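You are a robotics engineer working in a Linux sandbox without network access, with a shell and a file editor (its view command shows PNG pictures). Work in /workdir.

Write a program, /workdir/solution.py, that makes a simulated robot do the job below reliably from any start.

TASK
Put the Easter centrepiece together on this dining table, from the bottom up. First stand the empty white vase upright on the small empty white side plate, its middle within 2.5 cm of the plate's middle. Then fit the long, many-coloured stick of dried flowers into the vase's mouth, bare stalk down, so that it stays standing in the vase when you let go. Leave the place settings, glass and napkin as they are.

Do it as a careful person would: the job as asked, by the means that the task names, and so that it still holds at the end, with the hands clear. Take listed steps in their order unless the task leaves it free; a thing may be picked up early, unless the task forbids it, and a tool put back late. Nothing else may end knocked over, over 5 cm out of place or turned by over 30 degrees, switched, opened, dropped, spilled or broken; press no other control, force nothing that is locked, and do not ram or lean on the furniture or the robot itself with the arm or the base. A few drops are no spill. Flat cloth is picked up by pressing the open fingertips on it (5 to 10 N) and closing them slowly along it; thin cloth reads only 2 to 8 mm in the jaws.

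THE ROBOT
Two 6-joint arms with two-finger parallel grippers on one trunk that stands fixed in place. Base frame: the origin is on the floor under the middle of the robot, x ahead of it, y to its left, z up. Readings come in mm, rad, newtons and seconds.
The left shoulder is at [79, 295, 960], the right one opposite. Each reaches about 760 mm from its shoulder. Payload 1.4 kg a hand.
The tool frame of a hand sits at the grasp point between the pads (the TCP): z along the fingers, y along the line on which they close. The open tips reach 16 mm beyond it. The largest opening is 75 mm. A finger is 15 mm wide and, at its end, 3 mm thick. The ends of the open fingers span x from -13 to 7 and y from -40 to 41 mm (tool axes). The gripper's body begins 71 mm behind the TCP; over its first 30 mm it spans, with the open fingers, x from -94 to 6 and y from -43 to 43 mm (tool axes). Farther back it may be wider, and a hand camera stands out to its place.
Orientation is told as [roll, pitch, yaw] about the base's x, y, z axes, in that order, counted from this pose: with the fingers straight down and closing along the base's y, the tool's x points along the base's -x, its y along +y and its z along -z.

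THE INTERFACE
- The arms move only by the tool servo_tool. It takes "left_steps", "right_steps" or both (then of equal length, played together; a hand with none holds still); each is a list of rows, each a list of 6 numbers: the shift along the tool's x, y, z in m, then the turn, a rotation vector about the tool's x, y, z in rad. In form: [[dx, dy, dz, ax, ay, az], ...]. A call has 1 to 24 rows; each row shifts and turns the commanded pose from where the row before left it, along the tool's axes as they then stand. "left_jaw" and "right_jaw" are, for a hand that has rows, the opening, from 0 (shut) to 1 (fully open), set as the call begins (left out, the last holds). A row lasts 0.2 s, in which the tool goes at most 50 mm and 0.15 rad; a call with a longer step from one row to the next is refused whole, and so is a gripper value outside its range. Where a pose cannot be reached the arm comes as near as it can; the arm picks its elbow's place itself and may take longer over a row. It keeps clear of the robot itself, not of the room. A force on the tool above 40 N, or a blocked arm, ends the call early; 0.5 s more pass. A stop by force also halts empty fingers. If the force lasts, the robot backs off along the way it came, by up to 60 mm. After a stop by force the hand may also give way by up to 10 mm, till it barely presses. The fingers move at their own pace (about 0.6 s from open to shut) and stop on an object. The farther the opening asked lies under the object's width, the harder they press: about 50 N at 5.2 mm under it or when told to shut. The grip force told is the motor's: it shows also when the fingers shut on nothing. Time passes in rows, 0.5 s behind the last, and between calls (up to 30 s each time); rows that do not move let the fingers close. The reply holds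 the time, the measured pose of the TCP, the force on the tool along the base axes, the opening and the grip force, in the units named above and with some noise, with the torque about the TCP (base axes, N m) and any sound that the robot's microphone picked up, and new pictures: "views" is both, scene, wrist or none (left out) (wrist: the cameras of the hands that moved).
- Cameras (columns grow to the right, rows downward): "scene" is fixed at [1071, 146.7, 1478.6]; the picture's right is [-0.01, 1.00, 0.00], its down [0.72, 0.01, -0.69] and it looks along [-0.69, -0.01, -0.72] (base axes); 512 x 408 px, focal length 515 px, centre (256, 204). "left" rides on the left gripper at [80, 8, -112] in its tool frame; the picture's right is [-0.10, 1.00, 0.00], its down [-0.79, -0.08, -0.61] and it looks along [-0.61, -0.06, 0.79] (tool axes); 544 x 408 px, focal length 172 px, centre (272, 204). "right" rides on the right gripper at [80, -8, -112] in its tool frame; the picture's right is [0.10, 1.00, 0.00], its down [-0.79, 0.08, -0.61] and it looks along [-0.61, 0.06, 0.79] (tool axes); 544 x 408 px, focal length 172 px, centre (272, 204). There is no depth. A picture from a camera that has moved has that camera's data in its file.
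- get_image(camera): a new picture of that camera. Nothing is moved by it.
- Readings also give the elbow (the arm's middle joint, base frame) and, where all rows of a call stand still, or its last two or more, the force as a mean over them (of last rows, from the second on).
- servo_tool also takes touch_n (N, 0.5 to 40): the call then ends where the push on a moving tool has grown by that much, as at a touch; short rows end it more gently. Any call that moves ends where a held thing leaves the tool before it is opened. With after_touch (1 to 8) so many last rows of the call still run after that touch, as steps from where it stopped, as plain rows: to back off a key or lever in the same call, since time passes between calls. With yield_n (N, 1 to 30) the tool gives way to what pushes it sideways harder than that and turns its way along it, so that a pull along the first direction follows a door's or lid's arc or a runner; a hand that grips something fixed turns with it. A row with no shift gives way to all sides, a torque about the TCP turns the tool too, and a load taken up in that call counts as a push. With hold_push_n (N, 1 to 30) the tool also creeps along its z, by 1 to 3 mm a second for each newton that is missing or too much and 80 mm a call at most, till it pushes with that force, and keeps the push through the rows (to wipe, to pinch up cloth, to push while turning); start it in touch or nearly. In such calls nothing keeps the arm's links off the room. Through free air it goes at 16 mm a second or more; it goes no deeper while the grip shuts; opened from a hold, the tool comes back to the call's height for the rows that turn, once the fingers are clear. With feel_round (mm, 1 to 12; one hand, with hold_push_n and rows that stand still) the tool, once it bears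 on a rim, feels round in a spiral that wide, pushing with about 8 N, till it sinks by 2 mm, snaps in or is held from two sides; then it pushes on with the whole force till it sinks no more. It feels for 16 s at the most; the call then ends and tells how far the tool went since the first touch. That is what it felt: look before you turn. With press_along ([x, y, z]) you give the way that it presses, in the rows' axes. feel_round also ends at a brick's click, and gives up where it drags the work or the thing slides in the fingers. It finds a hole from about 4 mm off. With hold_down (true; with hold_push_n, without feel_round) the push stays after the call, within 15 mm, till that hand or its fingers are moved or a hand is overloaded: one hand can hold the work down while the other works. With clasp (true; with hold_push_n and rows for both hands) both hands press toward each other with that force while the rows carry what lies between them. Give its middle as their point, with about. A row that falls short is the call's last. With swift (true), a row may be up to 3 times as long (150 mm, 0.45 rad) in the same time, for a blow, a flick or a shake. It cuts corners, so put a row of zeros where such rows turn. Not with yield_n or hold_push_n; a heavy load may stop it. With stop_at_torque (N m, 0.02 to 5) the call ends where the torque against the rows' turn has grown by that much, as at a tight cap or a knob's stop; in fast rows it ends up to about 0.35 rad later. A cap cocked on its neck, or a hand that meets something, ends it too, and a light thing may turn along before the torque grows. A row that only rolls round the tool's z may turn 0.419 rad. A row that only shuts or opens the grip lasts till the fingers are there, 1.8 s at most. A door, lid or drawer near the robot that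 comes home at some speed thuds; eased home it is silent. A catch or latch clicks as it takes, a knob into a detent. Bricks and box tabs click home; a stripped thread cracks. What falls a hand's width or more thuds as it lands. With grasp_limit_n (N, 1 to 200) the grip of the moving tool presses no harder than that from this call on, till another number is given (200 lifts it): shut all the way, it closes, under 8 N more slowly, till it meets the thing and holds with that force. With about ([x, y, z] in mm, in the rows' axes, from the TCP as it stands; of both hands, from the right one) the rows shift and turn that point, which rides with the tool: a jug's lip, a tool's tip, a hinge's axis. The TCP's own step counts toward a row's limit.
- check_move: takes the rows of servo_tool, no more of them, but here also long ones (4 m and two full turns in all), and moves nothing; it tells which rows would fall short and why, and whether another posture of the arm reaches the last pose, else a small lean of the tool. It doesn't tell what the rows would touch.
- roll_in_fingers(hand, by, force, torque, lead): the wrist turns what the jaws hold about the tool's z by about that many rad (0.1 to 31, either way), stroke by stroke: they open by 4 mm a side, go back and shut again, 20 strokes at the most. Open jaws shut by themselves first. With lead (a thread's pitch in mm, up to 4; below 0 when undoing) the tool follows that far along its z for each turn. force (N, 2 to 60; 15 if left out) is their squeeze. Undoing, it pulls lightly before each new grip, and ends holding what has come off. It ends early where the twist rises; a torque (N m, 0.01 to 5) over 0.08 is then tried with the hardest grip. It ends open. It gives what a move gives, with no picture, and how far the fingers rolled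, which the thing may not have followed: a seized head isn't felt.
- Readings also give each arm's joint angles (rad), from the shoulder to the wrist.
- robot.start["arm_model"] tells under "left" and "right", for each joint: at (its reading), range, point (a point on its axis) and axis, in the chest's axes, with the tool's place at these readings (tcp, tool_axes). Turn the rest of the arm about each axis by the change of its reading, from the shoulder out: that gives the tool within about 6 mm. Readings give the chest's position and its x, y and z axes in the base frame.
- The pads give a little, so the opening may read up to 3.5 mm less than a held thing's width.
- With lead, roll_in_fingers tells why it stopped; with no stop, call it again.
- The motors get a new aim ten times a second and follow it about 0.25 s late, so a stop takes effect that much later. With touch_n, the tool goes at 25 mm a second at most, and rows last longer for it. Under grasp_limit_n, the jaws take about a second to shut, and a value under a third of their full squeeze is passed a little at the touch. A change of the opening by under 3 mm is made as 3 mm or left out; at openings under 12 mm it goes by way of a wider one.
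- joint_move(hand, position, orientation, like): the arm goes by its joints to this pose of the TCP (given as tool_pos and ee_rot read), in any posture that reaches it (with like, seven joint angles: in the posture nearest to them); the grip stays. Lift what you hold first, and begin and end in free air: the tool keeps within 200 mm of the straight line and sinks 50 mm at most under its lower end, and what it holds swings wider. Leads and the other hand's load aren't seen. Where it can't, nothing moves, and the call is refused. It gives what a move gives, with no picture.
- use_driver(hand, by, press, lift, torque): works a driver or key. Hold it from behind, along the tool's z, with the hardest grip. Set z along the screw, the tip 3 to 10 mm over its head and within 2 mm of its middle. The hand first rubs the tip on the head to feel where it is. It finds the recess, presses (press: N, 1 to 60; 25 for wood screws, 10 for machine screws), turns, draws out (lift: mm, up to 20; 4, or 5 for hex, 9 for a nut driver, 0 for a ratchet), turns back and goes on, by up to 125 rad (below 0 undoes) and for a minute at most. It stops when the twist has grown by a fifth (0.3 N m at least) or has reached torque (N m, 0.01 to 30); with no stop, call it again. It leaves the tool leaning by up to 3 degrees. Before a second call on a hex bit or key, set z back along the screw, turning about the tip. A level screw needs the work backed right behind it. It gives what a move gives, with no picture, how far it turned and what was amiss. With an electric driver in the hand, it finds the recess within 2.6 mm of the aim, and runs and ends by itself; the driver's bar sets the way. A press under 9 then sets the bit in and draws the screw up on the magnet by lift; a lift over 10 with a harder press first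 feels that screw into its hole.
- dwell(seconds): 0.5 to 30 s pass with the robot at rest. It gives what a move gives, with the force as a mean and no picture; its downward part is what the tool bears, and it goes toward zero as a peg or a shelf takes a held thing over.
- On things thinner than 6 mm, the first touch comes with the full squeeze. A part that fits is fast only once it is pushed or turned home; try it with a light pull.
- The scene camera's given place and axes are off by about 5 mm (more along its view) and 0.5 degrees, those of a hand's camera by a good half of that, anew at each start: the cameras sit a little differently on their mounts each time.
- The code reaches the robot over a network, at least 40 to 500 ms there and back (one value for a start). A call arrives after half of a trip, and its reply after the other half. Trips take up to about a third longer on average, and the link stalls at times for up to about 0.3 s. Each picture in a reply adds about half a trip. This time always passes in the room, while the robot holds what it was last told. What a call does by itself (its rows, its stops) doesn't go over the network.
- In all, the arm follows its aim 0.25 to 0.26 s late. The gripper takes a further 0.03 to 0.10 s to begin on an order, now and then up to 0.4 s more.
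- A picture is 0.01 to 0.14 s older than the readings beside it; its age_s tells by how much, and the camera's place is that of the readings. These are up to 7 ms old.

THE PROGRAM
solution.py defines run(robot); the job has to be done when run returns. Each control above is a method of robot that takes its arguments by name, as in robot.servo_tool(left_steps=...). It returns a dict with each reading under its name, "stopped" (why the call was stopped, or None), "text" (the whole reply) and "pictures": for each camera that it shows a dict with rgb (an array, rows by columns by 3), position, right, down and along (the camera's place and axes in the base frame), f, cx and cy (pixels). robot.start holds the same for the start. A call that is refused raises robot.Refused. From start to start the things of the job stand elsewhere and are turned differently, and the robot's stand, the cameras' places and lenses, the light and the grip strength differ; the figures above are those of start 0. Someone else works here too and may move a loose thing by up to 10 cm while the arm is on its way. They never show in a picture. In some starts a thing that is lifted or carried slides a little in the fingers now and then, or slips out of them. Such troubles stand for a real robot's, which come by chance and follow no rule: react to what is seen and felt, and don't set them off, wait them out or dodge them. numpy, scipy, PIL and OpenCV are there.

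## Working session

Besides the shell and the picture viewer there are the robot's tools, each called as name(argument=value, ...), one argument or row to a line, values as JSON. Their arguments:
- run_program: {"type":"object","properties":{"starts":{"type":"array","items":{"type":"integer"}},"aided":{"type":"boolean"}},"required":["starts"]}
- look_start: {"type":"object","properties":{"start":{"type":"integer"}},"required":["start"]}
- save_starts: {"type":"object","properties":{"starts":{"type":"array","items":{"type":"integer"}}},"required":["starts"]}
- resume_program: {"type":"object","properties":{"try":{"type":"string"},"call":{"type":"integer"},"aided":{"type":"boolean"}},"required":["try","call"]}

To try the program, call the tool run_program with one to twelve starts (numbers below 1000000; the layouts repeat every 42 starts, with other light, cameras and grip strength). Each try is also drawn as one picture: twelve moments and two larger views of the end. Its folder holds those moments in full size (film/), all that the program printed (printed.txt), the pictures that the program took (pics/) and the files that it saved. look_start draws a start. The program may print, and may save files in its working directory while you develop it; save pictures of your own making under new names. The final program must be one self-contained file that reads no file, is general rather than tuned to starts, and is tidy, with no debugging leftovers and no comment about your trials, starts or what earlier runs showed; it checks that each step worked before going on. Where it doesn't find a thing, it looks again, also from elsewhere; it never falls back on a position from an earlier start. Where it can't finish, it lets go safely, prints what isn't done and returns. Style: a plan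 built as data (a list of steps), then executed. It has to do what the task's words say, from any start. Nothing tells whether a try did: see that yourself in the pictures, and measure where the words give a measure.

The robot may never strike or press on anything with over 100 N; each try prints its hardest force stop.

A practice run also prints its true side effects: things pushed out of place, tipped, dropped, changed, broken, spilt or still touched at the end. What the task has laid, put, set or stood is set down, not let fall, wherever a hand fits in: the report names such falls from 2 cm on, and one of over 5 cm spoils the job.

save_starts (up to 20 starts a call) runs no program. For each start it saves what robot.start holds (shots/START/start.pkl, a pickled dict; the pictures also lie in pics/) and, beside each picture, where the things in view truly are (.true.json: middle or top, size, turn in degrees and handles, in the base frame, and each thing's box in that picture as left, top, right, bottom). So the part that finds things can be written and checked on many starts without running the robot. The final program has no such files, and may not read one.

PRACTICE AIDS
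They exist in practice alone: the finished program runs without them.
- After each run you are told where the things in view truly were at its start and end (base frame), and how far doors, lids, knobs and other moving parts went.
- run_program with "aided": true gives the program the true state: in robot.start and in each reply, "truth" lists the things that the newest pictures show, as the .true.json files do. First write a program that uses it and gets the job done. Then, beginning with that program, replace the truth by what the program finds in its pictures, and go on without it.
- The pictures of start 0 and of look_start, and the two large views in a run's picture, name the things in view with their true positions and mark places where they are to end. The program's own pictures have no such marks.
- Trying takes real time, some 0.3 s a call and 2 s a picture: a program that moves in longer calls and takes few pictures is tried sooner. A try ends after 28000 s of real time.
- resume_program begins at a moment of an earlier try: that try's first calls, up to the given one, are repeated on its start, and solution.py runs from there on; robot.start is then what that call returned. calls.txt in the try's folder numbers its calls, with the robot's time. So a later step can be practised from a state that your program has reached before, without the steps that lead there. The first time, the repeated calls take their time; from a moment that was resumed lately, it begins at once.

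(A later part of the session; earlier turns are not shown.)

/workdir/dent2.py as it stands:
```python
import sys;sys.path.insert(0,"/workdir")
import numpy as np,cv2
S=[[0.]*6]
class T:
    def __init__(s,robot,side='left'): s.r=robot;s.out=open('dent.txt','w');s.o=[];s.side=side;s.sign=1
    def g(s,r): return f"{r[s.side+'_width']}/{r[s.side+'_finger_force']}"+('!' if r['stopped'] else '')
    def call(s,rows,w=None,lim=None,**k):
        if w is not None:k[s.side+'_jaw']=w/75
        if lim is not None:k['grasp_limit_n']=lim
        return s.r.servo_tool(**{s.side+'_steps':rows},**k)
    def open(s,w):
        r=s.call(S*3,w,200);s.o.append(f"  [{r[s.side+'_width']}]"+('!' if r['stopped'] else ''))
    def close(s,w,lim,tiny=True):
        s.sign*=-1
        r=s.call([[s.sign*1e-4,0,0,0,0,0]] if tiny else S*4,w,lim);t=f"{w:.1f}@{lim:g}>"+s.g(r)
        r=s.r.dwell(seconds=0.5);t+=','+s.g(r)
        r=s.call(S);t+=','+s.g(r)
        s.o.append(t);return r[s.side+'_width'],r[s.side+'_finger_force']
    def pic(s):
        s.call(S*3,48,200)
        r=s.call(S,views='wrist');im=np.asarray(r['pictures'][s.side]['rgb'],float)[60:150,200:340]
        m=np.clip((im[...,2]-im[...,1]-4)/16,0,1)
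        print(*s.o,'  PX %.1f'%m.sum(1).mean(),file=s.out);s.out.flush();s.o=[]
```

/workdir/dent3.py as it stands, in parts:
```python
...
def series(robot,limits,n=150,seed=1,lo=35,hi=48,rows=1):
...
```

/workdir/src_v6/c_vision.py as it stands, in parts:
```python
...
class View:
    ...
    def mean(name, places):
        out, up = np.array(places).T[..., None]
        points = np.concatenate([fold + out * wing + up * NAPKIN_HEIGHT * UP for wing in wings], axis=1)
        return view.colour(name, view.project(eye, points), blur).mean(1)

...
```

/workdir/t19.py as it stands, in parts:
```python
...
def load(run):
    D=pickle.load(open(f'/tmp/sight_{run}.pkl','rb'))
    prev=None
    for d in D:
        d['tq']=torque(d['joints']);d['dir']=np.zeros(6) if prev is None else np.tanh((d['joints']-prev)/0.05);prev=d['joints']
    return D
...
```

```bash
cd /workdir && for f in dent3.py cyc.py; do echo "## $f"; cat $f | head -70; done; ls runs | awk -F_ '{print $1}' | uniq | tr '\n' ' '; ls *.md *.txt 2>/dev/null
```

```text
## dent3.py
import sys,pickle;sys.path.insert(0,"/workdir")
from dent2 import *
def series(robot,limits,n=150,seed=1,lo=35,hi=48,rows=1):
    t=T(robot);rng=np.random.default_rng(seed);log=[]
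    for k in range(n):
        L=limits[k%len(limits)];o=rng.uniform(lo,hi);r=t.call(S*3,o,200);c0=r['clock'];tr=[]
        t.sign*=-1
        r=t.call([[t.sign*1e-4,0,0,0,0,0]]+S*(rows-1),0,L);tr.append((r['clock']-c0,r['left_width'],r['left_finger_force']))
        for j in range(3):
            r=t.call(S);tr.append((r['clock']-c0,r['left_width'],r['left_finger_force']))
        log.append((L,o,tr));pickle.dump(log,open('series.pkl','wb'))
        if tr[-1][1]<19: break
    t.call(S*3,48,200)
def series2(robot,limits,n=150,seed=1,lo=42,hi=48):
    t=T(robot);rng=np.random.default_rng(seed);log=[]
    for k in range(n):
        L=limits[k%len(limits)];o=rng.uniform(lo,hi);r=t.call(S*2,o,200);c0=r['clock'];tr=[]
        t.sign*=-1
        r=t.call([[t.sign*1e-4,0,0,0,0,0]],0,L);tr.append((r['clock']-c0,r['left_width'],r['left_finger_force']));st=[r['stopped']]
        r=t.call(S*3,r['left_width']+0.7);tr.append((r['clock']-c0,r['left_width'],r['left_finger_force']));st+=[r['stopped']]
        r=t.call(S*12);tr.append((r['clock']-c0,r['left_width'],r['left_finger_force']));st+=[r['stopped']]
        log.append((L,o,tr));pickle.dump(log,open('series.pkl','wb'))
        if any(st): print(k,st,file=t.out);t.out.flush()
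        if tr[-1][1]<19: break
    t.call(S*3,48,200)
def stairs(robot,limits,n=100,seed=1,ask=1.7,stop=0.5):
    t=T(robot);rng=np.random.default_rng(seed);log=[];c=30.5
    for k in range(n):
        L=limits[k%len(limits)];o=c+rng.uniform(3.5,6.5);r=t.call(S*2,o,L);tr=[(0,r['left_width'],r['left_finger_force'],0)]
        for j in range(5):
            a=r['left_width']-ask
            r=t.call(S*3,a);tr.append((a,r['left_width'],r['left_finger_force'],bool(r['stopped'])))
            if r['left_finger_force']>0.25:
                r=t.call(S*6);tr.append((0,r['left_width'],r['left_finger_force'],bool(r['stopped'])))
                if (tr[-1][2]+tr[-2][2])/2>stop: break
        c=0.5*c+0.5*(tr[-1][1]+tr[-1][2]/1.26)
        log.append((L,o,tr));pickle.dump(log,open('series.pkl','wb'))
        if c<21: break
    t.call(S*3,48,200)
def saw(robot,L,c,ask=2.1):
    t=T(robot);o=[]
    for d in np.repeat(np.arange(0.5,3.01,0.5),10):
        r=t.call(S*2,c-d+8,L);r=t.call(S*2,c-d+3);a=t.g(r)
        r=t.call(S*3,r['left_width']-ask);a+='>'+t.g(r);w=r['left_width']
        r=t.call(S*4);o.append(a+(','+t.g(r) if abs(r['left_width']-w)>0.25 else f",{r['left_finger_force']}"))
        if len(o)==10: print(d,*o,file=t.out);t.out.flush();o=[]
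    t.call(S*3,48,200)
def saw2(robot,L,start,asks):
    t=T(robot);o=[]
    for ask in np.repeat(asks,12):
        r=t.call(S*2,start+5,L);r=t.call(S*2,start);a=t.g(r);w0=r['left_width']
        r=t.call(S*3,w0-ask);a+=f">{r['left_width']-w0:.1f}/{r['left_finger_force']}"+'!'*bool(r['stopped']);w=r['left_width']
        r=t.call(S*4);o.append(a+(','+t.g(r) if abs(r['left_width']-w)>0.25 else f",{r['left_finger_force']}"))
        if len(o)==12: print(ask,*o,file=t.out);t.out.flush();o=[]
    t.call(S*3,48,200)
def soft(robot,n,force,seed=0,first=33):
    t=T(robot);rng=np.random.default_rng(seed);log=[];y0=a0=0
    for k in range(n):
        y,a=rng.uniform(-4,4),rng.uniform(-.05,.05)
        t.call(S,48,200);r=t.call([[0,0,0,0,0,-a0],[0,(y-y0)/1000,0,0,0,0],[0,0,0,0,0,a]]);y0,a0=y,a;tr=[]
        def order(d):
            nonlocal r
            c=r['clock'];w=r['left_width'];r=t.call(S,None if d is None else w+d)
            tr.append((d,r['left_width'],r['left_finger_force'],bool(r['stopped']),r['clock']-c));return r['left_finger_force']
        f=order(round(first-r['left_width'])+0.4)
        for j in range(14):
            if f>force-0.7:
                f=np.mean([f,order(0.7),order(None)])
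                if f>force: break
            order(3.4);f=order(-3.6)
## cyc.py
"""grip test: close, lift, hold, lower, open; logs width/force and the stick's place against the hand"""
import sys;sys.path.insert(0,"/workdir")
import numpy as np
from devlib import *
S=[[0.]*6]
def cycles(robot,mode,n,lim=2.5,heights=(7,14,21,28,35,42)):
    h=H(robot,'left');h.report=lambda tag='':None
    p0=h.p.copy();R0=h.R.copy();out=open('cyc.txt','w')
    def call(**k):
        r=robot.servo_tool(**k);h.last=r
        if r['stopped']: h.sync();o.append('<stop>')
        return r
    def st(r):
        t=[x for x in r.get('truth',[]) if 'palm' in x['name']][0]
        return np.array(t['centre'])-r['left_tool_pos'],t['yaw'],t['tilt']
    def f(r,ref):
        d,y,t=st(r);return f"{r['left_width']}/{r['left_finger_force']}"+('' if np.abs(d-ref[0]).max()<3.5 and abs(y-ref[1])<2 and t<4 else f"{np.round(d-ref[0]).astype(int).tolist()}t{t}".replace(' ',''))+('!' if r['stopped'] else '')
    for k in range(n):
        o=[]
        call(left_steps=S*4,left_jaw=44/75)
        for _ in range(4):
            e=p0-h.meas()[0]
            if abs(e[2])<1.5 and np.abs(e).max()<3: break
            h.go(h.p+e,R0)
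        low=h.p.copy()
        r=call(left_steps=S*2,views='wrist');im=np.asarray(r['pictures']['left']['rgb'],float)[60:150,200:340]
        o.append('PX %.1f z%.0f'%(np.clip((im[...,2]-im[...,1]-4)/16,0,1).sum(1).mean(),h.meas()[0][2]))
        call(left_steps=S*6,left_jaw=0.0,grasp_limit_n=lim);r=call(left_steps=S)
        o.append(f"({r['left_width']}/{r['left_finger_force']})");w,g=r['left_width'],r['left_finger_force']
        if mode=='hold': r=call(left_steps=S,left_jaw=(w+1.2)/75)
        if mode=='again':
            call(left_steps=S*3,left_jaw=42/75);call(left_steps=S*4,left_jaw=(w+1.3-(4.3-g)/1.4)/75,grasp_limit_n=200);r=call(left_steps=S*2)
        ref=st(r);o+=[f(r,ref),'|']
        for z in heights:
            r=h.go(p0+[0,0,z+3],R0,step=50);o.append(f(r,ref))
            if r['stopped']: h.sync()
        r=h.go(low+[0,0,-3],R0,step=10);o+=['|',f(r,ref)]
        if r['stopped']: h.sync();h.go(low+[0,0,-3],R0,step=10)
        print(k,*o,file=out);out.flush()
    call(left_steps=S*4,left_jaw=44/75)
004 005 006 007 008 009 010 011 012 013 014 015 016 017 018 019 020 021 022 023 024 025 026 027 028 029 030 031 032 033 034 035 036 037 038 039 040 041 042 043 044 045 046 047 048 049 050 051 052 053 054 055 056 057 058 059 060 061 062 063 064 065 066 067 068 069 070 071 072 073 074 075 076 077 078 079 080 081 082 083 084 085 086 087 088 089 090 091 092 093 094 095 096 097 098 o3.txt
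o4.txt
```

```bash
cd /workdir && for r in $(ls -d runs/0[789]*/dev.txt | cut -d/ -f2); do grep -E "hold \[-?[12][0-9][0-9], |lift_stick|raise_stick|SETBACK the stick has|HELD.* s [0-9]" runs/$r/dev.txt | python3 -c "
import sys,re
o=[];first=False
for l in sys.stdin:
    if 'hold [' in l:
        m=re.search(r'hold \[(-?\d+), 0, (-?\d+)\] \[(.*?), .*?, (.*?)\] tilt (\d+)',l)
        if m: o.append(f'\n   ax{m[3]},{m[4]} tilt{m[5]}');first=True
    elif 'HELD' in l and first:
        m=re.search(r' s (\d+) w ([\d.]+).*\] (\d+|None) \[',l);first=False
        if m:o.append(f's{m[1]} roll{m[3]}')
    elif 'lift_stick' in l or 'raise_' in l:
        m=re.search(r' w ([\d.]+) g ([\d.]+)',l);o.append(f'{m[1]}/{m[2]}')
    elif 'SETBACK' in l: o.append('SLIP')
print('$r',' '.join(o).replace('\n','',1))
"; done 2>/dev/null | awk 'NF>1'
```

```text
075_start11    ax0.94,0.34 tilt28 
   ax-0.98,-0.17 tilt13 s208 roll0 26.2/5.2 26.2/4.8
075_start3    ax0.94,0.34 tilt28 
   ax0.98,0.17 tilt22 
   ax1.0,-0.0 tilt20 
   ax1.0,-0.0 tilt20 
   ax0.94,-0.34 tilt28 
   ax0.94,-0.34 tilt23 SLIP 
   ax0.94,-0.34 tilt22 s212 roll65 28.3/5.6 28.3/6.1
075_start6    ax0.94,0.34 tilt28 
   ax1.0,-0.0 tilt10 
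   ax1.0,-0.0 tilt20 
   ax0.87,-0.5 tilt30 s209 roll64 29.1/4.2 28.8/4.2
075_start9    ax0.94,0.34 tilt28 
   ax-0.98,-0.17 tilt14 s206 roll1 25.9/5.0 25.9/5.6
076_start3    ax0.94,0.34 tilt28 
   ax0.87,-0.5 tilt32 s190 roll0 26.1/5.7 26.0/5.5
076_start6    ax0.94,0.34 tilt28 
   ax0.94,-0.34 tilt20 s208 roll2 26.7/4.2 26.7/4.2
077_start200    ax0.94,0.34 tilt28 
   ax0.94,0.34 tilt22 
   ax0.94,-0.34 tilt20 s207 roll64 29.8/3.3 29.8/3.5
077_start201    ax0.94,0.34 tilt28 
   ax-1.0,-0.0 tilt0 s203 roll0 26.0/4.1 26.0/4.1
077_start202    ax0.94,0.34 tilt20 
   ax0.98,-0.17 tilt10 s205 roll1 28.6/2.5 28.6/2.7
077_start203    ax0.94,0.34 tilt22 
   ax0.98,-0.17 tilt10 s207 roll1 27.9/3.3 27.9/4.1
077_start204    ax0.94,0.34 tilt28 
   ax-0.98,-0.17 tilt15 s204 roll1 25.0/6.2 25.0/6.6
077_start205    ax0.94,0.34 tilt28 
   ax-0.98,-0.17 tilt10 s201 roll2 25.4/5.4 25.4/4.9
077_start206    ax0.98,-0.17 tilt10 
   ax-1.0,-0.0 tilt1 s202 roll0 25.6/6.7 25.6/6.0
077_start208    ax0.94,0.34 tilt28 
   ax0.87,-0.5 tilt32
086_start200    ax0.94,0.34 tilt22 
   ax0.94,-0.34 tilt23 
   ax0.94,-0.34 tilt23 s211 roll0 26.0/4.7 26.0/4.2
086_start208    ax0.94,0.34 tilt28 
   ax-0.94,-0.34 tilt23 s208 roll1 26.3/5.4 26.3/5.5
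086_start209    ax0.94,0.34 tilt28 
   ax-0.98,-0.17 tilt22 s229 roll2 21.1/4.5 21.1/4.7
086_start210    ax0.94,0.34 tilt28 
   ax0.94,-0.34 tilt20 s209 roll1 26.2/4.7 26.2/5.2
086_start211    ax0.94,0.34 tilt22 
   ax-0.98,-0.17 tilt10 s205 roll3 25.4/4.8 25.4/5.5
086_start212    ax0.94,0.34 tilt28 
   ax0.94,-0.34 tilt23 
   ax0.94,-0.34 tilt20 s217 roll1 25.8/5.7 25.8/4.9
086_start213    ax0.94,0.34 tilt28 
   ax0.87,-0.5 tilt31 s214 roll5 23.9/4.8 
   ax0.94,-0.34 tilt22 s211 roll2 18.6/5.4 18.5/5.5
086_start216    ax0.94,0.34 tilt28 
   ax0.94,-0.34 tilt20 s207 roll1 28.1/2.8 28.1/3.1
095_start208    ax-0.98,-0.17 tilt22 s208 roll2 27.2/1.3 27.2/1.5
095_start209    ax-0.98,-0.17 tilt22 s209 roll2 25.4/2.7 25.4/3.3
095_start213    ax0.94,-0.34 tilt22 s231 roll64 28.8/2.9 
   ax-0.94,0.34 tilt28 s174 roll171 25.1/3.0 25.1/2.2
095_start216    ax0.94,-0.34 tilt22 s210 roll1 26.7/4.7 26.7/4.5
095_start217    ax-1.0,-0.0 tilt10 s204 roll1 26.9/4.0 26.7/2.9
095_start218    ax-1.0,-0.0 tilt10 s204 roll1 28.8/1.6 28.8/1.3
096_start208    ax-0.98,-0.17 tilt23 s207 roll2 25.6/3.7 
   ax-0.98,-0.17 tilt23 s209 roll2 25.4/3.5 25.4/3.6
096_start209    ax-1.0,-0.0 tilt21 s203 roll0 24.2/5.6 
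   ax-1.0,-0.0 tilt21 
   ax-0.98,-0.17 tilt14 s207 roll1 25.2/3.1 25.2/3.7
096_start216    ax0.87,-0.5 tilt30 s209 roll5 29.7/1.5 
   ax0.94,-0.34 tilt22 s210 roll1 29.0/1.2 29.0/1.7
098_start121    ax-1.0,-0.0 tilt0 s205 roll2 23.8/3.6 23.8/3.7
098_start123    ax-1.0,-0.0 tilt10 s203 roll0 24.4/1.1 24.4/1.6
098_start124    ax-0.98,-0.17 tilt22 s205 roll11 26.2/1.7 26.0/1.9
098_start126    ax-1.0,-0.0 tilt0 s204 roll1 29.2/1.3 29.2/1.3
098_start127    ax-1.0,-0.0 tilt0 s206 roll0 29.2/1.7 29.2/1.0
098_start128    ax0.94,-0.34 tilt23 s212 roll0 29.1/1.2 SLIP 
   ax0.94,-0.34 tilt22 s210 roll119 32.2/1.0 SLIP 
   ax0.94,-0.34 tilt28 SLIP 
   ax0.94,-0.34 tilt28 s210 roll45 25.7/2.4 25.7/2.0
```

```bash
cd /workdir && for d in runs/0{5,6,7,8,9}*; do if [ -f $d/series.pkl ]; then echo -n "$(basename $d): $(grep -v import $d/solution.py | tr '\n' ' ' | tr -s ' ' | cut -c1-110) "; python3 -c "
import pickle;L=pickle.load(open('$d/series.pkl','rb'));print('n',len(L))"; fi; done; sed -n 70,200p dent3.py
```

```text
063_start119: def run(robot): series(robot,[2.5],120,2)  n 27
064_start101: def run(robot): series(robot,[2.5],120,2)  n 84
065_start119: def run(robot): series2(robot,[1,2],160,2)  n 93
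066_start101: def run(robot): series2(robot,[1,2],160,2)  n 103
067_start101: def run(robot): stairs(robot,[200,7.5],100,2,1.8,0.3)  n 31
068_start101: def run(robot): stairs(robot,[200],110,2,2.1,0.3)  n 95
073_start119: def run(robot): soft(robot,50,1.7)  n 43
074_start101: def run(robot): soft(robot,50,1.7)  n 50
091_start209: def run(robot): trial2(robot,[1.3,1.6,2.0],120)  n 43
092_start211: def run(robot): trial2(robot,[1.3,1.6,2.0],120)  n 120
            order(3.4);f=order(-3.6)
        log.append((f,tr));pickle.dump(log,open('series.pkl','wb'))
        if r['left_width']<21: break
    t.call(S*3,48,200)
```

```bash
cd /workdir && python3 - <<'E'
import pickle,numpy as np
for r in ('091_start209','092_start211'):
    L=pickle.load(open(f'runs/{r}/series.pkl','rb'));print(r,L[0])
    print(' '.join(f"{e[0]}:{e[-1][-1][-2] if isinstance(e[-1],list) else e[1:]}" for e in L)[:200])
for r in ('067_start101','068_start101'):
    L=pickle.load(open(f'runs/{r}/series.pkl','rb'));print(r)
    print(' | '.join(' '.join(f'{t[1]}/{t[2]}' for t in e[-1][-3:]) for e in L[:40]))
for r in ('073_start119','074_start101'):
    L=pickle.load(open(f'runs/{r}/series.pkl','rb'));print(r)
    print(' | '.join(f"{len(e[1])}:{e[1][-1][1]}/{e[0]:.1f}" for e in L))
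E
cat wedge.py | head -80
```

```text
091_start209 (1.3, 45.079146855055484, [(1.6000000000000085, 27.1, 2.0), (3.0, 26.9, 1.9)])
1.3:26.9 1.6:28.1 2.0:23.0 1.3:26.4 1.6:26.6 2.0:25.0 1.3:23.5 1.6:26.9 2.0:24.2 1.3:24.0 1.6:27.1 2.0:24.5 1.3:25.9 1.6:23.8 2.0:25.2 1.3:27.1 1.6:26.4 2.0:22.8 1.3:26.9 1.6:24.2 2.0:23.8 1.3:24.0 1.
092_start211 (1.3, 45.079146855055484, [(1.799999999999983, 30.1, 1.4), (3.299999999999983, 30.1, 1.0)])
1.3:30.1 1.6:29.1 2.0:29.3 1.3:29.4 1.6:29.4 2.0:29.4 1.3:29.4 1.6:29.6 2.0:29.1 1.3:30.2 1.6:29.3 2.0:25.6 1.3:28.0 1.6:26.6 2.0:29.0 1.3:28.6 1.6:28.5 2.0:28.0 1.3:33.0 1.6:28.5 2.0:26.9 1.3:28.2 1.
067_start101
35.0/0.0 35.0/0.1 35.0/0.0 | 38.1/0.0 38.1/0.0 38.1/0.1 | 41.0/0.0 41.0/0.1 41.0/0.0 | 41.0/0.1 41.0/0.1 41.0/0.0 | 45.1/0.1 45.1/0.1 45.1/0.1 | 46.1/0.1 46.1/0.1 46.1/0.1 | 46.1/0.0 46.1/0.0 46.1/0.1 | 44.0/0.1 44.0/0.0 44.0/0.0 | 46.1/0.1 46.1/0.0 46.1/0.1 | 45.1/0.1 45.1/0.0 45.1/0.0 | 50.0/0.0 50.0/0.0 50.0/0.1 | 50.0/0.1 50.0/0.1 50.0/0.0 | 54.1/0.0 54.1/0.1 54.1/0.0 | 54.1/0.0 54.1/0.0 54.1/0.1 | 55.1/0.0 55.1/0.0 55.1/0.0 | 59.0/0.1 59.0/0.1 59.0/0.1 | 63.1/0.1 63.1/0.2 63.1/0.1 | 63.1/0.1 63.1/0.2 63.1/0.1 | 63.1/0.0 63.1/0.1 63.1/0.1 | 63.1/0.0 63.1/0.1 63.1/0.1 | 58.0/0.0 55.1/0.0 55.1/0.1 | 57.0/0.0 54.1/0.0 54.1/0.0 | 63.1/0.0 63.1/0.1 63.1/0.0 | 63.1/0.1 63.1/0.0 63.1/0.2 | 63.1/0.1 63.1/0.1 63.1/0.1 | 63.1/0.0 63.1/0.2 63.1/0.1 | 68.0/0.2 68.0/0.1 68.0/0.0 | 71.1/0.0 71.1/0.1 71.1/0.1 | 71.1/0.1 71.1/0.1 71.1/0.1 | 71.1/0.1 71.1/0.1 71.1/0.0 | 75.0/0.1 75.0/0.1 75.0/0.2
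068_start101
32.0/0.2 29.2/1.5 29.2/0.9 | 34.2/0.0 31.3/0.5 31.3/0.7 | 29.1/0.0 26.4/0.7 26.4/0.7 | 29.2/0.1 26.5/1.0 26.5/0.9 | 30.4/0.1 27.5/0.6 27.5/0.5 | 30.6/0.0 27.7/0.5 27.7/0.4 | 28.7/0.1 25.8/1.3 25.8/1.0 | 30.9/0.1 28.1/0.5 28.1/0.7 | 29.1/0.1 26.2/0.7 26.2/0.7 | 30.3/0.0 27.4/0.5 27.4/0.5 | 29.2/0.1 26.4/1.0 26.4/1.2 | 28.4/0.1 25.7/1.3 25.7/1.5 | 28.7/0.0 25.8/0.9 25.8/1.1 | 28.9/0.1 26.2/1.3 26.2/1.4 | 29.1/0.1 26.4/1.0 26.4/1.0 | 29.2/0.0 26.4/1.0 26.5/0.8 | 30.4/0.1 27.5/0.7 27.5/0.3 | 29.6/0.1 26.7/1.1 26.7/0.6 | 28.7/0.0 25.8/1.7 25.8/1.1 | 30.9/0.0 28.1/0.5 28.1/0.8 | 29.1/0.1 26.2/2.1 26.2/1.4 | 29.2/0.0 26.4/1.5 26.4/1.1 | 30.4/0.0 27.5/0.9 27.5/0.6 | 30.4/0.0 27.5/0.6 27.5/0.6 | 29.6/0.0 26.7/1.3 26.7/0.5 | 30.8/0.1 27.9/0.7 27.9/0.4 | 29.8/0.0 26.9/1.0 26.9/0.9 | 29.9/0.0 27.0/0.6 27.0/0.4 | 30.9/0.1 28.1/0.4 28.1/0.4 | 29.1/0.1 26.4/0.6 26.4/1.0 | 28.2/0.0 25.7/1.9 25.7/1.6 | 30.6/0.1 27.7/0.6 27.7/0.5 | 27.9/0.0 24.3/2.8 24.3/2.9 | 30.3/0.1 27.4/1.0 27.4/0.4 | 29.4/0.0 26.5/0.5 26.5/0.8 | 28.6/0.0 25.8/1.7 25.8/0.9 | 28.7/0.0 26.0/0.6 26.0/1.0 | 29.1/0.0 26.2/1.0 26.2/0.9 | 30.3/0.1 27.4/0.4 27.4/0.2 | 29.2/0.1 26.5/0.9 26.5/1.2
073_start119
29:32.9/0.1 | 29:32.9/0.1 | 29:32.9/0.1 | 29:32.9/0.0 | 29:32.9/0.1 | 29:32.9/0.0 | 29:32.9/0.1 | 29:32.9/0.0 | 29:32.9/0.1 | 29:32.9/0.1 | 29:32.9/0.1 | 29:32.9/0.0 | 29:32.9/0.0 | 29:32.9/0.1 | 29:32.9/0.1 | 29:32.9/0.1 | 29:32.9/0.0 | 29:32.9/0.1 | 29:32.9/0.0 | 29:32.9/0.1 | 29:32.9/0.1 | 29:32.9/0.1 | 29:32.9/0.0 | 29:32.9/0.0 | 29:32.9/0.1 | 29:32.9/0.1 | 29:32.9/0.1 | 29:32.9/0.0 | 29:32.9/0.0 | 29:32.9/0.1 | 29:32.9/0.0 | 29:32.9/0.0 | 29:32.9/0.0 | 29:32.9/0.1 | 29:32.9/0.0 | 29:32.9/0.0 | 29:32.9/0.0 | 29:32.9/0.1 | 29:32.9/0.1 | 23:26.6/2.0 | 21:26.4/1.7 | 31:21.9/2.1 | 31:20.6/0.0
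074_start101
9:28.6/2.0 | 29:27.2/2.9 | 17:27.4/2.7 | 17:27.2/2.8 | 15:27.4/2.6 | 29:32.3/0.2 | 31:26.9/2.6 | 15:25.7/1.8 | 29:29.8/0.0 | 29:30.8/0.1 | 29:30.8/0.0 | 29:30.8/0.1 | 29:30.8/0.0 | 29:30.8/0.1 | 29:30.8/0.1 | 29:30.8/0.1 | 29:30.8/0.1 | 29:30.8/0.1 | 29:30.8/0.0 | 29:30.8/0.0 | 29:30.8/0.1 | 29:30.8/0.1 | 29:29.8/0.1 | 29:29.8/0.1 | 29:26.7/0.0 | 27:22.4/2.0 | 29:29.6/0.0 | 29:28.6/0.1 | 29:28.6/0.0 | 31:21.1/3.3 | 29:30.1/0.1 | 29:33.2/0.0 | 29:33.2/0.0 | 29:28.1/0.0 | 29:28.1/0.0 | 33:23.0/1.7 | 29:29.1/0.1 | 29:29.1/0.0 | 29:29.1/0.1 | 29:28.1/0.0 | 29:28.1/0.0 | 27:22.6/1.7 | 29:21.6/3.2 | 29:31.6/0.1 | 29:22.4/0.9 | 29:32.5/0.1 | 29:23.3/0.5 | 29:27.4/0.0 | 29:31.1/0.1 | 29:30.1/0.1
import sys;sys.path.insert(0,'/workdir')
from lib import *
class Fake:
    def __init__(s,r):
        s.r=r;s.start=r.servo_tool(left_steps=[STILL],right_steps=[STILL],views='both');s.stops=0
    def servo_tool(s,**k):
        rep=s.r.servo_tool(**k)
        return rep
def setup(robot,side='left'):
    f=Fake(robot);arm=Arm(f,side,Rig());arm.opening=arm.ordered=48.0
    return f,arm
def wedge(robot,targets,forces=(3,6,9),pics=False):
    f,arm=setup(robot);base=arm.goal;out=open('dent.txt','w');z0=base.position[2]
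    y=base.rotation[:,1];back=unit(UP-y*y[2])
    def st(): return f"z{arm.read('tool_pos')[2]-z0:.1f} {arm.read('width')}/{arm.read('finger_force')}"
    def tr():
        if not pics: return ''
        r=robot.servo_tool(left_steps=[STILL],views='both');t=[x for x in r.get('truth',[]) if 'palm' in x['name']]
        return str(t and (t[0]['centre'],t[0]['yaw'],t[0]['tilt']))
    for w in targets:
        o=[f'{w}:']
        try:
            arm.opening=34.0;arm.send([STILL]*2);o.append(st())
            arm.move(Pose(base.position+27*back,base.rotation),SLOW)
            arm.opening=w;arm.send([STILL]*2);o.append(st()+tr())
            arm.move(base,SLOW);o.append(st())
            for F in forces: arm.bear(-F,np.array([0,0,10.]));o.append(f'F{F} '+st())
            o.append(tr())
            arm.bear(0,np.zeros(3));o.append('F0 '+st())
            arm.move(raised(base,25),SLOW);o.append('up '+st()+tr())
            arm.move(raised(base,2),SLOW)
        except Setback as e: o.append('STOP '+str(e)[:60]+st());arm.bear(0,np.zeros(3))
        try: arm.open_jaws(48.0);arm.move(base,SLOW)
        except Setback as e: o.append('STOP2')
        print(*o,sep=' | ',file=out);out.flush()
def wedge2(robot,targets,force=6,pics=False,pace=1.0):
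    f,arm=setup(robot);base=arm.goal;out=open('dent.txt','w');z0=base.position[2]
    y=base.rotation[:,1];back=unit(UP-y*y[2])
    def st(): return f"z{arm.read('tool_pos')[2]-z0:.1f} y{(arm.read('tool_pos')-base.position)@y:.1f} {arm.read('width')}/{arm.read('finger_force')}"
    def tr():
        if not pics: return ''
        r=robot.servo_tool(left_steps=[STILL],views='both');t=[x for x in r.get('truth',[]) if 'palm' in x['name']]
        return str(t and (t[0]['centre'],t[0]['yaw'],t[0]['tilt']))
    for w in targets:
        o=[f'{w}:']
        try:
            arm.move(Pose(base.position+35*back,base.rotation),SLOW)
            arm.opening=w;arm.send([STILL]*2);o.append(st()+tr())
            rows=[]
            for h in np.arange(34,-0.1,-pace): rows+=arm.rows_to(arm.solve(Pose(base.position+h*back,base.rotation)),2*pace)
            arm.load_point=np.array([0,0,10.]);arm.weight=-force;rows+=arm.rows_to(arm.aim,pace)
            for k in range(0,len(rows),6): arm.send(rows[k:k+6]);o.append(st())
            o.append(tr())
            arm.bear(0,np.zeros(3));o.append('F0 '+st())
            arm.move(raised(base,30),SLOW);o.append('up '+st()+tr())
            arm.move(raised(base,4),SLOW)
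        except Setback as e: o.append('STOP '+str(e)[:60]+st());arm.bear(0,np.zeros(3))
        try: arm.open_jaws(48.0);arm.move(base,SLOW)
        except Setback as e: o.append('STOP2')
        print(*o,sep=' | ',file=out);out.flush()
def trial(robot,conds,n=60,seed=0,side='left'):
    """conds: list of (limit, extra height, roll change)"""
    f,arm=setup(robot,side);base=arm.goal;out=open('dent.txt','w');rng=np.random.default_rng(seed)
    y=base.rotation[:,1];along=unit(np.cross(y,UP));across=np.cross(UP,along);log=[];c0=None;o=[]
    def g(): return f"{arm.read('width')}/{arm.read('finger_force')}"
    for k in range(n):
        L,h,roll=conds[k%len(conds)]
        try:
            pose=Pose(base.position+h*UP+rng.uniform(-2.5,2.5)*across,spin(along*roll)@base.rotation)
            arm.opening=48+rng.uniform(-1.5,1.5)
            rows=[]
            for p in (raised(pose,12),raised(pose,6),pose): rows+=arm.rows_to(arm.solve(p),SLOW)
            arm.send([STILL]+rows,grasp_limit_n=200)
            arm.opening=0.0;arm.send([STILL]*6,grasp_limit_n=L);a=g();w1=arm.read('width');arm.send([STILL])
            w,F=arm.read('width'),arm.read('finger_force');c=w+F/1.26
            ref=np.median([x[1] for x in log[-3:]]) if log else c
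            log.append((k%len(conds),c,w,F));o.append(f"{'abcdef'[k%len(conds)]}"+(f'({a})' if abs(w1-w)>0.4 else '')+g()+('*' if c<ref-1.4 else ''))
            if w<17: break
        except Setback as e: o.append('STOP')
    print(*o,file=out);out.flush()
```

```bash
cd /workdir && python3 - <<'E'
import pickle,numpy as np
L=pickle.load(open(f'runs/068_start101/series.pkl','rb'))
print(' '.join(f'{e[-1][-1][1]+np.mean([t[2] for t in e[-1][-2:]])/1.26:.1f}' for e in L))
for e in L[:4]+L[-14:]: print(round(e[1],1),' '.join(f'{t[0]:.1f}>{t[1]}/{t[2]}'+'!'*t[3] for t in e[-1]))
for r in ('091_start209','092_start211'):
    L=pickle.load(open(f'runs/{r}/series.pkl','rb'))
    print(r,' '.join(f'{e[-1][-1][1]+np.mean([t[2] for t in e[-1][-2:]])/1.26:.1f}({e[-1][-1][2]:.0f})' for e in L))
E
cat runs/069*/dent.txt runs/07[012]*/dent.txt | cut -c1-330
```

```text
30.2 31.8 27.0 27.3 27.9 28.1 26.7 28.6 26.8 27.8 27.3 26.8 26.6 27.3 27.2 27.2 27.9 27.4 26.9 28.6 27.6 27.4 28.1 28.0 27.4 28.3 27.7 27.4 28.4 27.0 27.1 28.1 26.6 28.0 27.0 26.8 26.6 27.0 27.6 27.3 28.1 28.1 28.4 27.5 26.9 26.8 26.9 28.7 26.8 28.6 27.9 27.3 27.9 28.5 27.5 26.4 27.5 27.3 26.7 28.4 27.2 23.9 23.9 24.1 25.3 25.6 23.9 24.0 24.1 24.0 23.8 24.4 24.5 23.7 24.2 23.9 25.4 24.2 24.1 24.1 23.6 23.8 24.6 24.5 25.4 24.1 23.4 24.2 20.9 21.5 21.1 21.4 20.9 20.9 20.7
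34.8 0.0>35.0/0.0 32.9>32.0/0.2 29.9>29.2/1.5 0.0>29.2/0.9
34.6 0.0>34.2/0.0 32.1>31.3/0.5 0.0>31.3/0.7
37.0 0.0>37.2/0.0 35.1>34.3/0.0 32.2>31.5/0.1 29.4>29.1/0.0 27.0>26.4/0.7 0.0>26.4/0.7
32.8 0.0>32.3/0.0 30.2>29.2/0.1 27.1>26.5/1.0 0.0>26.5/0.9
28.3 0.0>28.6/0.0 26.5>25.5/0.0 23.4>22.8/1.2 0.0>22.8/1.4
30.2 0.0>29.8/0.1 27.7>26.7/0.2 24.6>23.8/1.0 0.0>23.8/0.9
30.1 0.0>29.8/0.1 27.7>26.9/0.1 24.8>24.0/0.4 0.0>24.0/0.9
28.0 0.0>27.9/0.1 25.8>25.0/0.6 0.0>25.0/0.4
29.3 0.0>29.1/0.1 27.0>26.0/0.1 23.9>23.1/1.2 0.0>23.1/1.2
28.0 0.0>28.2/0.1 26.1>25.2/0.1 23.1>22.4/1.5 0.0>22.4/1.1
29.9 0.0>29.6/0.1 27.5>26.5/0.1 24.4>23.6/0.4 0.0>23.6/1.1
28.0 0.0>27.5/0.0 25.4>24.7/0.2 22.6>22.3/0.1 20.2>19.6/1.8 0.0>19.6/1.6
26.2 0.0>26.5/0.0 24.4>23.6/0.0 21.5>20.7/1.1 0.0>20.7/1.0
28.5 0.0>28.7/0.0 26.6>25.7/0.0 23.6>22.8/0.0 20.7>19.9/1.5 0.0>19.9/1.5
26.4 0.0>25.8/0.1 23.7>23.0/0.1 20.9>20.1/1.3 0.0>20.1/1.9
26.0 0.0>26.2/0.0 24.1>23.1/0.1 21.0>20.2/0.5 0.0>20.2/1.2
25.0 0.0>25.3/0.1 23.2>22.3/0.0 20.2>19.6/1.6 0.0>19.6/1.8
25.9 0.0>25.7/0.1 23.6>22.6/0.0 20.5>19.7/1.0 0.0>19.9/1.1
091_start209 28.4(2) 29.1(2) 25.9(6) 27.9(2) 27.5(1) 27.8(2) 25.8(5) 27.7(1) 26.6(2) 29.7(3) 27.8(1) 28.5(3) 27.4(3) 29.9(5) 28.5(3) 27.9(1) 27.7(1) 27.1(5) 27.7(1) 28.0(3) 26.5(4) 29.4(3) 27.6(3) 27.4(2) 26.9(3) 27.5(1) 27.2(6) 27.7(1) 28.5(2) 27.7(2) 27.2(1) 28.8(3) 27.3(1) 27.7(1) 27.9(1) 27.6(6) 27.4(1) 30.1(4) 28.5(3) 28.1(1) 23.5(4) 24.7(2) 22.6(3)
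092_start211 31.1(1) 30.1(1) 30.6(1) 30.3(1) 30.8(1) 30.9(2) 30.8(1) 30.8(1) 30.8(2) 31.1(1) 30.8(1) 34.3(6) 29.8(2) 32.8(4) 30.1(2) 30.9(3) 29.5(1) 30.0(2) 33.9(1) 30.8(3) 30.2(3) 29.7(2) 30.0(1) 30.2(2) 29.8(2) 30.6(1) 31.2(6) 30.5(1) 30.4(1) 32.4(5) 30.6(1) 30.2(2) 29.8(1) 30.7(1) 30.7(1) 31.8(4) 30.2(1) 32.1(4) 31.0(1) 29.7(2) 29.7(2) 30.5(2) 30.0(1) 31.1(1) 30.3(2) 27.4(5) 30.6(2) 28.9(2) 28.4(1) 31.0(4) 28.8(2) 28.7(2) 29.0(2) 28.6(2) 44.6(2) 29.4(1) 29.4(3) 28.4(2) 30.0(3) 30.4(4) 28.7(1) 31.5(4) 29.0(2) 29.6(3) 28.4(2) 29.6(2) 30.1(2) 29.0(2) 30.3(5) 29.0(2) 29.5(1) 28.7(2) 28.6(2) 31.3(4) 28.6(2) 29.1(1) 29.9(2) 28.9(2) 28.4(2) 28.9(4) 29.0(2) 28.7(2) 28.9(2) 32.1(4) 29.4(1) 31.1(3) 28.9(2) 30.1(4) 30.2(1) 30.6(3) 28.6(2) 29.8(1) 28.9(2) 28.9(2) 29.2(2) 29.0(1) 29.8(1) 28.8(1) 30.4(4) 29.8(5) 28.8(2) 28.6(2) 28.9(1) 29.2(1) 30.8(5) 40.6(1) 27.1(2) 27.3(2) 26.9(1) 28.3(2) 28.4(2) 25.3(6) 26.9(1) 27.6(4) 27.0(2) 27.0(2) 30.3(4) 26.8(1) 29.6(20) 25.5(2)
0.5 30.8/0.1>27.9/0.8,1.2 30.9/0.1>28.1/0.3,0.6 31.0/0.0>28.2/0.6,0.4 31.2/0.0>28.3/0.8,0.6 31.3/0.0>28.3/1.0,0.8 31.3/0.1>28.5/0.6,0.8 31.5/0.0>28.6/0.4,0.7 31.6/0.0>28.6/0.7,1.2 30.8/0.0>27.9/0.8,1.3 30.9/0.1>28.1/1.4,1.2
1.0 31.0/0.0>28.2/0.4,0.5 30.1/0.0>27.4/1.5,1.6 30.4/0.1>27.8/0.6,1.1 30.8/0.2>27.8/0.7,1.4 30.9/0.0>28.1/0.7,0.8 31.0/0.0>28.2/0.8,0.5 31.2/0.1>28.3/0.2,0.9 30.3/0.1>27.4/1.5,1.2 30.4/0.0>27.8/1.3,1.6 30.8/0.1>27.9/1.3,0.5
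1.5 29.8/0.1>27.1/1.9!,1.6 30.1/0.1>27.4/1.5!,0.9 30.4/0.1>27.6/1.0,1.5 30.6/0.1>27.8/1.2,0.9 29.8/0.0>27.1/1.7!,1.9 30.1/0.1>27.3/1.5,1.3 30.4/0.1>27.6/1.1,1.2 30.6/0.1>27.8/0.8,1.2 29.8/0.0>27.0/1.5,1.3 30.1/0.0>27.3/1.3,0.8
2.0 29.4/0.1>26.7/1.5!,2.3 29.7/0.1>27.0/1.5,1.4 30.0/0.1>27.1/1.6,1.2 29.2/0.4>26.7/0.1,0.8 29.7/0.0>26.8/0.1,0.5 29.8/0.1>26.8/0.0,0.1 29.8/0.1>26.8/0.1,0.0 29.8/0.0>26.8/0.7,0.0 29.8/0.1>26.8/0.3,0.1 29.8/0.1>26.8/0.1,0.1
2.5 28.9/0.0>25.9/0.1,0.4 28.9/0.1>26.1/0.7,0.3 29.1/0.1>26.1/0.7,0.7 29.1/0.1>26.2/0.5,0.0 29.2/0.1>26.2/0.6,0.6 29.2/0.1>26.2/0.3,0.3 29.2/0.0>26.4/0.0,0.7 29.4/0.1>26.4/0.1,0.1 29.4/0.0>26.6/0.1,0.8 29.5/0.0>26.6/0.2,0.4
3.0 28.5/0.1>25.6/0.5,1.0 28.6/0.0>25.6/0.4,0.7 28.6/0.0>25.8/0.4,0.6 28.8/0.0>25.9/0.0,0.1 28.9/0.1>25.9/0.5,0.4 28.9/0.1>25.9/0.6,0.1 28.9/0.1>26.1/1.0,0.5 29.1/0.2>26.2/0.8,0.1 29.2/0.1>26.2/0.3,0.5 29.2/0.0>26.2/0.4,0.5
0.5 33.0/0.2>30.1/1.0,0.4 33.2/0.0>30.3/0.7,0.5 32.1/0.1>29.4/1.0,0.7 32.5/0.0>29.6/0.6,1.0 32.5/0.1>29.8/0.6,0.8 32.6/0.1>29.8/0.8,0.7 32.8/0.1>29.9/1.2,0.7 33.0/0.1>30.1/0.5,0.7 33.2/0.1>30.3/0.2,0.2 32.1/0.0>29.4/0.9,0.9
1.0 32.5/0.1>29.6/1.0,1.2 32.5/0.1>29.8/0.8,0.8 31.6/0.0>28.9/0.9,1.1 32.0/0.1>29.1/1.4,1.5 32.1/0.1>29.2/1.1,1.0 32.3/0.0>29.4/1.2,0.9 32.5/0.1>29.6/0.8,0.5 32.6/0.0>29.8/0.8,1.4 31.6/0.2>29.1/1.7,1.1 32.0/0.1>29.1/1.9,1.2
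1.5 31.3/0.4>27.7/2.9,1.7 31.6/0.1>28.9/1.4,1.0 32.0/0.0>29.1/1.3,1.2 31.3/0.9>27.5/2.2,2.4 31.6/0.0>28.7/1.3,1.0 31.8/0.0>29.1/1.1,1.6 32.0/0.2>29.2/1.3,0.9 31.3/0.2>27.7/2.0,2.4 31.6/0.1>28.9/0.9,1.2 32.0/0.1>29.1/0.8,1.3
2.0 31.3/0.5>27.5/2.2,2.9 30.8/0.2>27.2/2.9,2.9 31.3/0.2>27.7/2.2,1.7 30.8/0.7>27.4/2.2,2.5 31.3/0.3>27.7/2.5,1.9 30.8/0.6>27.4/2.7,2.4 31.3/0.4>27.9/1.7,1.8 30.8/0.1>27.4/3.0,2.5 31.5/0.8>27.7/2.2,2.4 30.8/0.0>27.4/2.4,2.7
2.5 30.4/0.1>26.9/3.2,3.0 31.1/0.0>28.2/0.6,0.3 30.3/0.0>27.4/1.4,1.2 30.4/0.0>27.5/0.3,0.8 30.4/0.0>27.7/1.3,1.2 30.8/0.1>27.9/0.3,0.8 30.8/0.0>28.1/0.6,0.9 30.9/0.0>28.1/0.8,0.7 31.1/0.1>28.2/0.6,0.6 30.3/0.1>27.4/1.1,1.1
3.0 30.4/0.1>27.5/1.0,1.1 30.6/0.1>27.7/1.4,1.1 29.8/0.0>27.0/1.5,1.2 29.9/0.2>27.2/0.7,0.5 30.3/0.0>27.4/1.6,1.1 30.4/0.0>27.5/1.1,0.6 30.4/0.0>27.7/0.5,0.6 29.8/0.0>26.9/1.6,1.8 29.9/0.0>27.0/1.1,1.6 30.3/0.3>27.4/1.3,1.0
3.6 30.8/0.1>-3.8/1.2!,1.0 31.0/0.0>-3.9/1.4!,1.5 31.2/0.1>-3.8/1.2!,1.6 31.5/0.0>-3.9/0.9!,0.9 30.6/0.1>-3.8/1.0!,1.6 30.9/0.1>-3.8/1.0!,1.0 31.2/0.2>-3.8/1.3!,1.5 31.3/0.1>-3.7/1.0!,1.1 30.6/0.1>-3.8/1.7!,1.5 30.9/0.1>-3.8/1.4!,1.3 31.0/0.0>-3.6/0.8!,1.5 31.3/0.0>-3.7/1.3!,1.5
3.6 30.6/0.0>-3.8/1.7!,1.4 30.9/0.1>-3.8/2.2!,0.9 31.0/0.0>-3.7/1.0!,1.1 31.3/0.0>-3.9/0.8!,1.0 30.4/0.0>-3.6/1.5!,1.7 30.8/0.1>-3.7/1.4!,1.3 31.0/0.1>-3.7/1.4!,1.6 31.3/0.1>-3.9/0.4!,1.2 30.4/0.0>-3.6/1.5!,1.9 30.8/0.0>-3.7/2.0!,1.5 31.0/0.0>-3.6/1.4!,1.4 31.3/0.1>-3.7/1.0!,0.9
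4.6 30.6/0.0>-4.7/3.0!,2.5 31.0/0.1>-4.6/2.3!,1.9 31.3/0.0>-4.6/1.5!,2.7 30.8/0.1>-4.6/1.9!,3.1 31.0/0.1>-4.4/2.5!,1.7 30.4/0.1>-4.5/3.1,2.4 31.0/0.0>-4.6/2.4!,2.3 31.3/0.1>-4.6/1.0!,1.8 30.8/0.0>-4.7/2.0!,2.1 31.0/0.0>-4.4/2.5!,2.1 30.4/0.1>-4.5/2.6!,2.2 30.9/0.0>-4.7/1.6!,2.3
4.6 31.3/0.1>-4.6/1.8!,2.0 30.8/0.2>-4.7/2.7!,2.6 31.0/0.1>-4.4/2.1!,1.9 30.4/0.1>-4.5/2.3!,2.9 31.0/0.1>-4.8/1.7!,1.4 31.3/0.0>-4.6/1.3!,1.6 30.8/0.1>-4.7/2.6!,2.4 31.0/0.1>-4.4/2.0!,1.8 30.4/0.1>-4.5/2.8!,2.8 31.0/0.0>-4.8/1.8!,2.1 31.3/0.0>-4.6/2.0!,2.2 30.8/0.0>-4.7/2.1!,2.3
5.6 31.0/0.0>-5.4/3.3,3.2 30.6/0.0>-5.3/3.4,3.6 31.3/0.1>-5.5/2.8!,3.2 30.8/0.0>-5.5/3.3!,3.1 31.3/0.0>-5.5/2.2!,2.3 30.8/0.1>-5.5/2.8,3.3 31.3/0.0>-5.4/2.5,2.7 30.9/0.2>-5.4/3.6,2.9 30.4/0.0>-5.3/3.5,3.0 31.0/0.1>-5.4/2.8,3.0 30.8/0.1>-5.9/0.1!,0.8 30.9/0.0>-5.8/1.1,0.3
3.6 33.0/0.2>-3.8/1.5!,0.9 33.2/0.0>-3.8/1.1,1.3 32.5/0.0>-5.1/2.5!,2.8 32.3/0.1>-3.7/1.1!,1.4 32.6/0.0>-3.9/0.8!,1.6 32.8/0.0>-3.7/1.1!,1.0 33.0/0.1>-3.8/1.4,1.1 32.1/0.1>-5.1/2.8,3.0 33.2/0.1>-5.0/1.5,2.1 33.2/0.1>-4.0/1.1,0.8 32.3/0.0>-3.7/1.3!,1.4 32.6/0.0>-3.9/1.0!,1.1
3.6 32.8/0.0>-3.7/1.5!,0.9 33.0/0.0>-3.8/1.4,0.8 32.1/0.1>-4.7/3.1,2.8 32.3/0.1>-3.7/1.8!,1.6 32.6/0.1>-3.9/1.3!,1.8 32.8/0.1>-3.7/1.2!,0.7 33.0/0.2>-3.8/1.4,1.2 33.2/0.0>-3.8/0.6,1.2 32.5/0.2>-5.1/2.2!,2.6 32.5/0.1>-3.8/1.0!,1.0 32.6/0.0>-4.5/1.9!,1.7 33.2/0.0>-4.0/0.7,1.1
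4.6 32.3/0.0>-6.8/4.9!,28.6/1.8 32.8/0.0>-4.9/0.0,0.1 32.8/0.2>-4.9/0.1,0.1 32.8/0.0>-4.9/0.1,0.1 32.8/0.1>-4.9/0.0,0.0 32.8/0.0>-4.9/0.1,0.0 32.8/0.0>-4.9/0.0,0.0 32.8/0.0>-4.9/0.2,0.0 32.8/0.0>-4.9/0.1,0.1 32.8/0.0>-4.9/0.1,0.0 32.8/0.1>-4.9/0.2,0.0 32.8/0.1>-4.9/0.1,0.1
4.6 32.8/0.0>-4.9/0.0,0.0 32.8/0.0>-4.9/0.0,0.1 32.8/0.0>-4.9/0.0,0.0 32.8/0.1>-4.9/0.1,0.1 32.8/0.1>-4.9/0.0,0.0 32.8/0.2>-4.9/0.1,0.0 32.8/0.1>-4.9/0.1,0.0 32.8/0.0>-4.9/0.1,0.0 32.8/0.1>-4.9/0.1,0.1 32.8/0.0>-4.9/0.0,0.1 32.8/0.0>-4.9/0.0,0.0 32.8/0.0>-4.9/0.0,0.1
5.6 32.8/0.0>-5.9/0.4,0.2 33.0/0.0>-6.1/0.4,0.1 33.0/0.1>-6.1/0.2,0.0 33.0/0.0>-6.1/0.0,0.1 33.0/0.0>-6.1/0.0,0.0 33.0/0.0>-6.1/0.0,0.1 33.0/0.0>-6.1/0.1,0.2 33.0/0.1>-6.1/0.0,0.0 33.0/0.1>-6.1/0.1,0.1 33.0/0.1>-6.1/0.1,0.0 33.0/0.0>-6.1/0.1,0.0 33.0/0.0>-6.1/0.0,0.2
```

```bash
cd /workdir && for d in runs/0{4,5,6,7,8,9}*; do if [ $(wc -l < $d/solution.py) -lt 12 ]; then echo "$(basename $d): $(grep -v '^import\|^from' $d/solution.py | tr '\n' ' ' | tr -s ' ' | cut -c17-150) "; fi; done 2>/dev/null; cat dent2.py | head -60
```

```text
041_start101: t=dent.T(robot);t.ask(44,more=0);t.pic() for lims in [(2,2.5,3,3.5,4)]*4+[(2.5,3.2,3.9)]*4+[(3,3.7)]*4+[(3.5,)]*3: w,f=t.ask(0,6,1) fo 
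047_start119: s=robot.start print({k:s[k] for k in ('clock','left_width','left_finger_force','left_contact_force','left_tool_pos')})  
048_start119: s=robot.start print({k:s[k] for k in ('clock','left_width','left_finger_force','left_contact_force','left_tool_pos')})  
049_start119: s=robot.start print({k:s[k] for k in ('clock','left_width','left_finger_force','left_contact_force','left_tool_pos')})  
050_start119: s=robot.start print({k:s[k] for k in ('clock','left_width','left_finger_force','left_contact_force','left_tool_pos')})  
051_start119: s=robot.start print({k:s[k] for k in ('clock','left_width','left_finger_force','left_contact_force','left_tool_pos')})  
052_start119: s=robot.start print({k:s[k] for k in ('clock','left_width','left_finger_force','left_contact_force','left_tool_pos')})  
053_start119: s=robot.start print({k:s[k] for k in ('clock','left_width','left_finger_force','left_contact_force','left_tool_pos')})  
054_start119: s=robot.start print({k:s[k] for k in ('clock','left_width','left_finger_force','left_contact_force','left_tool_pos')})  
057_start119: t=T(robot);t.pic();rng=np.random.default_rng(1) for w,lim in ((28.5,1.5),(28.5,3.5),(27.5,1.5),(27.5,3.5),(26.5,1.5),(26.5,3.5)): for  
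058_start101: t=T(robot);t.pic();rng=np.random.default_rng(1) for w,lim in ((28.5,1.5),(28.5,3.5),(27.5,1.5),(27.5,3.5),(26.5,1.5),(26.5,3.5)): for  
059_start119: t=T(robot);t.pic();rng=np.random.default_rng(1) for j in range(8): for k in range(8): t.open(rng.uniform(35,44));t.close(0,1) t.pic()  
060_start101: t=T(robot);t.pic();rng=np.random.default_rng(1) for j in range(8): for k in range(8): t.open(rng.uniform(35,44));t.close(0,1) t.pic()  
061_start119: t=T(robot);t.pic();rng=np.random.default_rng(1) w=28.0 if robot.start['left_tool_pos'][0]>540 and robot.start['clock']>300 else 26.8 f 
062_start101: t=T(robot);t.pic();rng=np.random.default_rng(1) w=28.0 if robot.start['left_tool_pos'][0]>540 and robot.start['clock']>300 else 26.8 f 
063_start119: series(robot,[2.5],120,2)  
064_start101: series(robot,[2.5],120,2)  
065_start119: series2(robot,[1,2],160,2)  
066_start101: series2(robot,[1,2],160,2)  
067_start101: stairs(robot,[200,7.5],100,2,1.8,0.3)  
068_start101: stairs(robot,[200],110,2,2.1,0.3)  
069_start119: saw(robot,200,30.1 if robot.start['clock']>300 else 28.7)  
070_start101: saw(robot,200,30.1 if robot.start['clock']>300 else 28.7)  
071_start119: saw2(robot,200,32.7 if robot.start['clock']>300 else 31,[3.6,3.6,4.6,4.6,5.6])  
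072_start101: saw2(robot,200,32.7 if robot.start['clock']>300 else 31,[3.6,3.6,4.6,4.6,5.6])  
073_start119: soft(robot,50,1.7)  
074_start101: soft(robot,50,1.7)  
087_start209: wedge(robot,[27.5,27,26.5,26,25.5],pics=True)  
088_start209: wedge2(robot,[27.5,27,26.5],pics=True)  
089_start209: trial(robot,[(2.5,0,0)],60)  
090_start213: trial(robot,[(2.5,0,0)],60)  
091_start209: trial2(robot,[1.3,1.6,2.0],120)  
092_start211: trial2(robot,[1.3,1.6,2.0],120)  
093_start209: press(robot,[(16,2,50),(16,4,50),(20,3,50),(12.5,3,50),(16,3,-100),(16,3,100)],unroll=0.5)  
094_start209: press(robot,[(16,2,50),(16,4,50),(20,3,50),(12.5,3,50),(16,3,-100),(16,3,100)],unroll=0.0)  
import sys;sys.path.insert(0,"/workdir")
import numpy as np,cv2
S=[[0.]*6]
class T:
    def __init__(s,robot,side='left'): s.r=robot;s.out=open('dent.txt','w');s.o=[];s.side=side;s.sign=1
    def g(s,r): return f"{r[s.side+'_width']}/{r[s.side+'_finger_force']}"+('!' if r['stopped'] else '')
    def call(s,rows,w=None,lim=None,**k):
        if w is not None:k[s.side+'_jaw']=w/75
        if lim is not None:k['grasp_limit_n']=lim
        return s.r.servo_tool(**{s.side+'_steps':rows},**k)
    def open(s,w):
        r=s.call(S*3,w,200);s.o.append(f"  [{r[s.side+'_width']}]"+('!' if r['stopped'] else ''))
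    def close(s,w,lim,tiny=True):
        s.sign*=-1
        r=s.call([[s.sign*1e-4,0,0,0,0,0]] if tiny else S*4,w,lim);t=f"{w:.1f}@{lim:g}>"+s.g(r)
        r=s.r.dwell(seconds=0.5);t+=','+s.g(r)
        r=s.call(S);t+=','+s.g(r)
        s.o.append(t);return r[s.side+'_width'],r[s.side+'_finger_force']
    def pic(s):
        s.call(S*3,48,200)
        r=s.call(S,views='wrist');im=np.asarray(r['pictures'][s.side]['rgb'],float)[60:150,200:340]
        m=np.clip((im[...,2]-im[...,1]-4)/16,0,1)
        print(*s.o,'  PX %.1f'%m.sum(1).mean(),file=s.out);s.out.flush();s.o=[]
```

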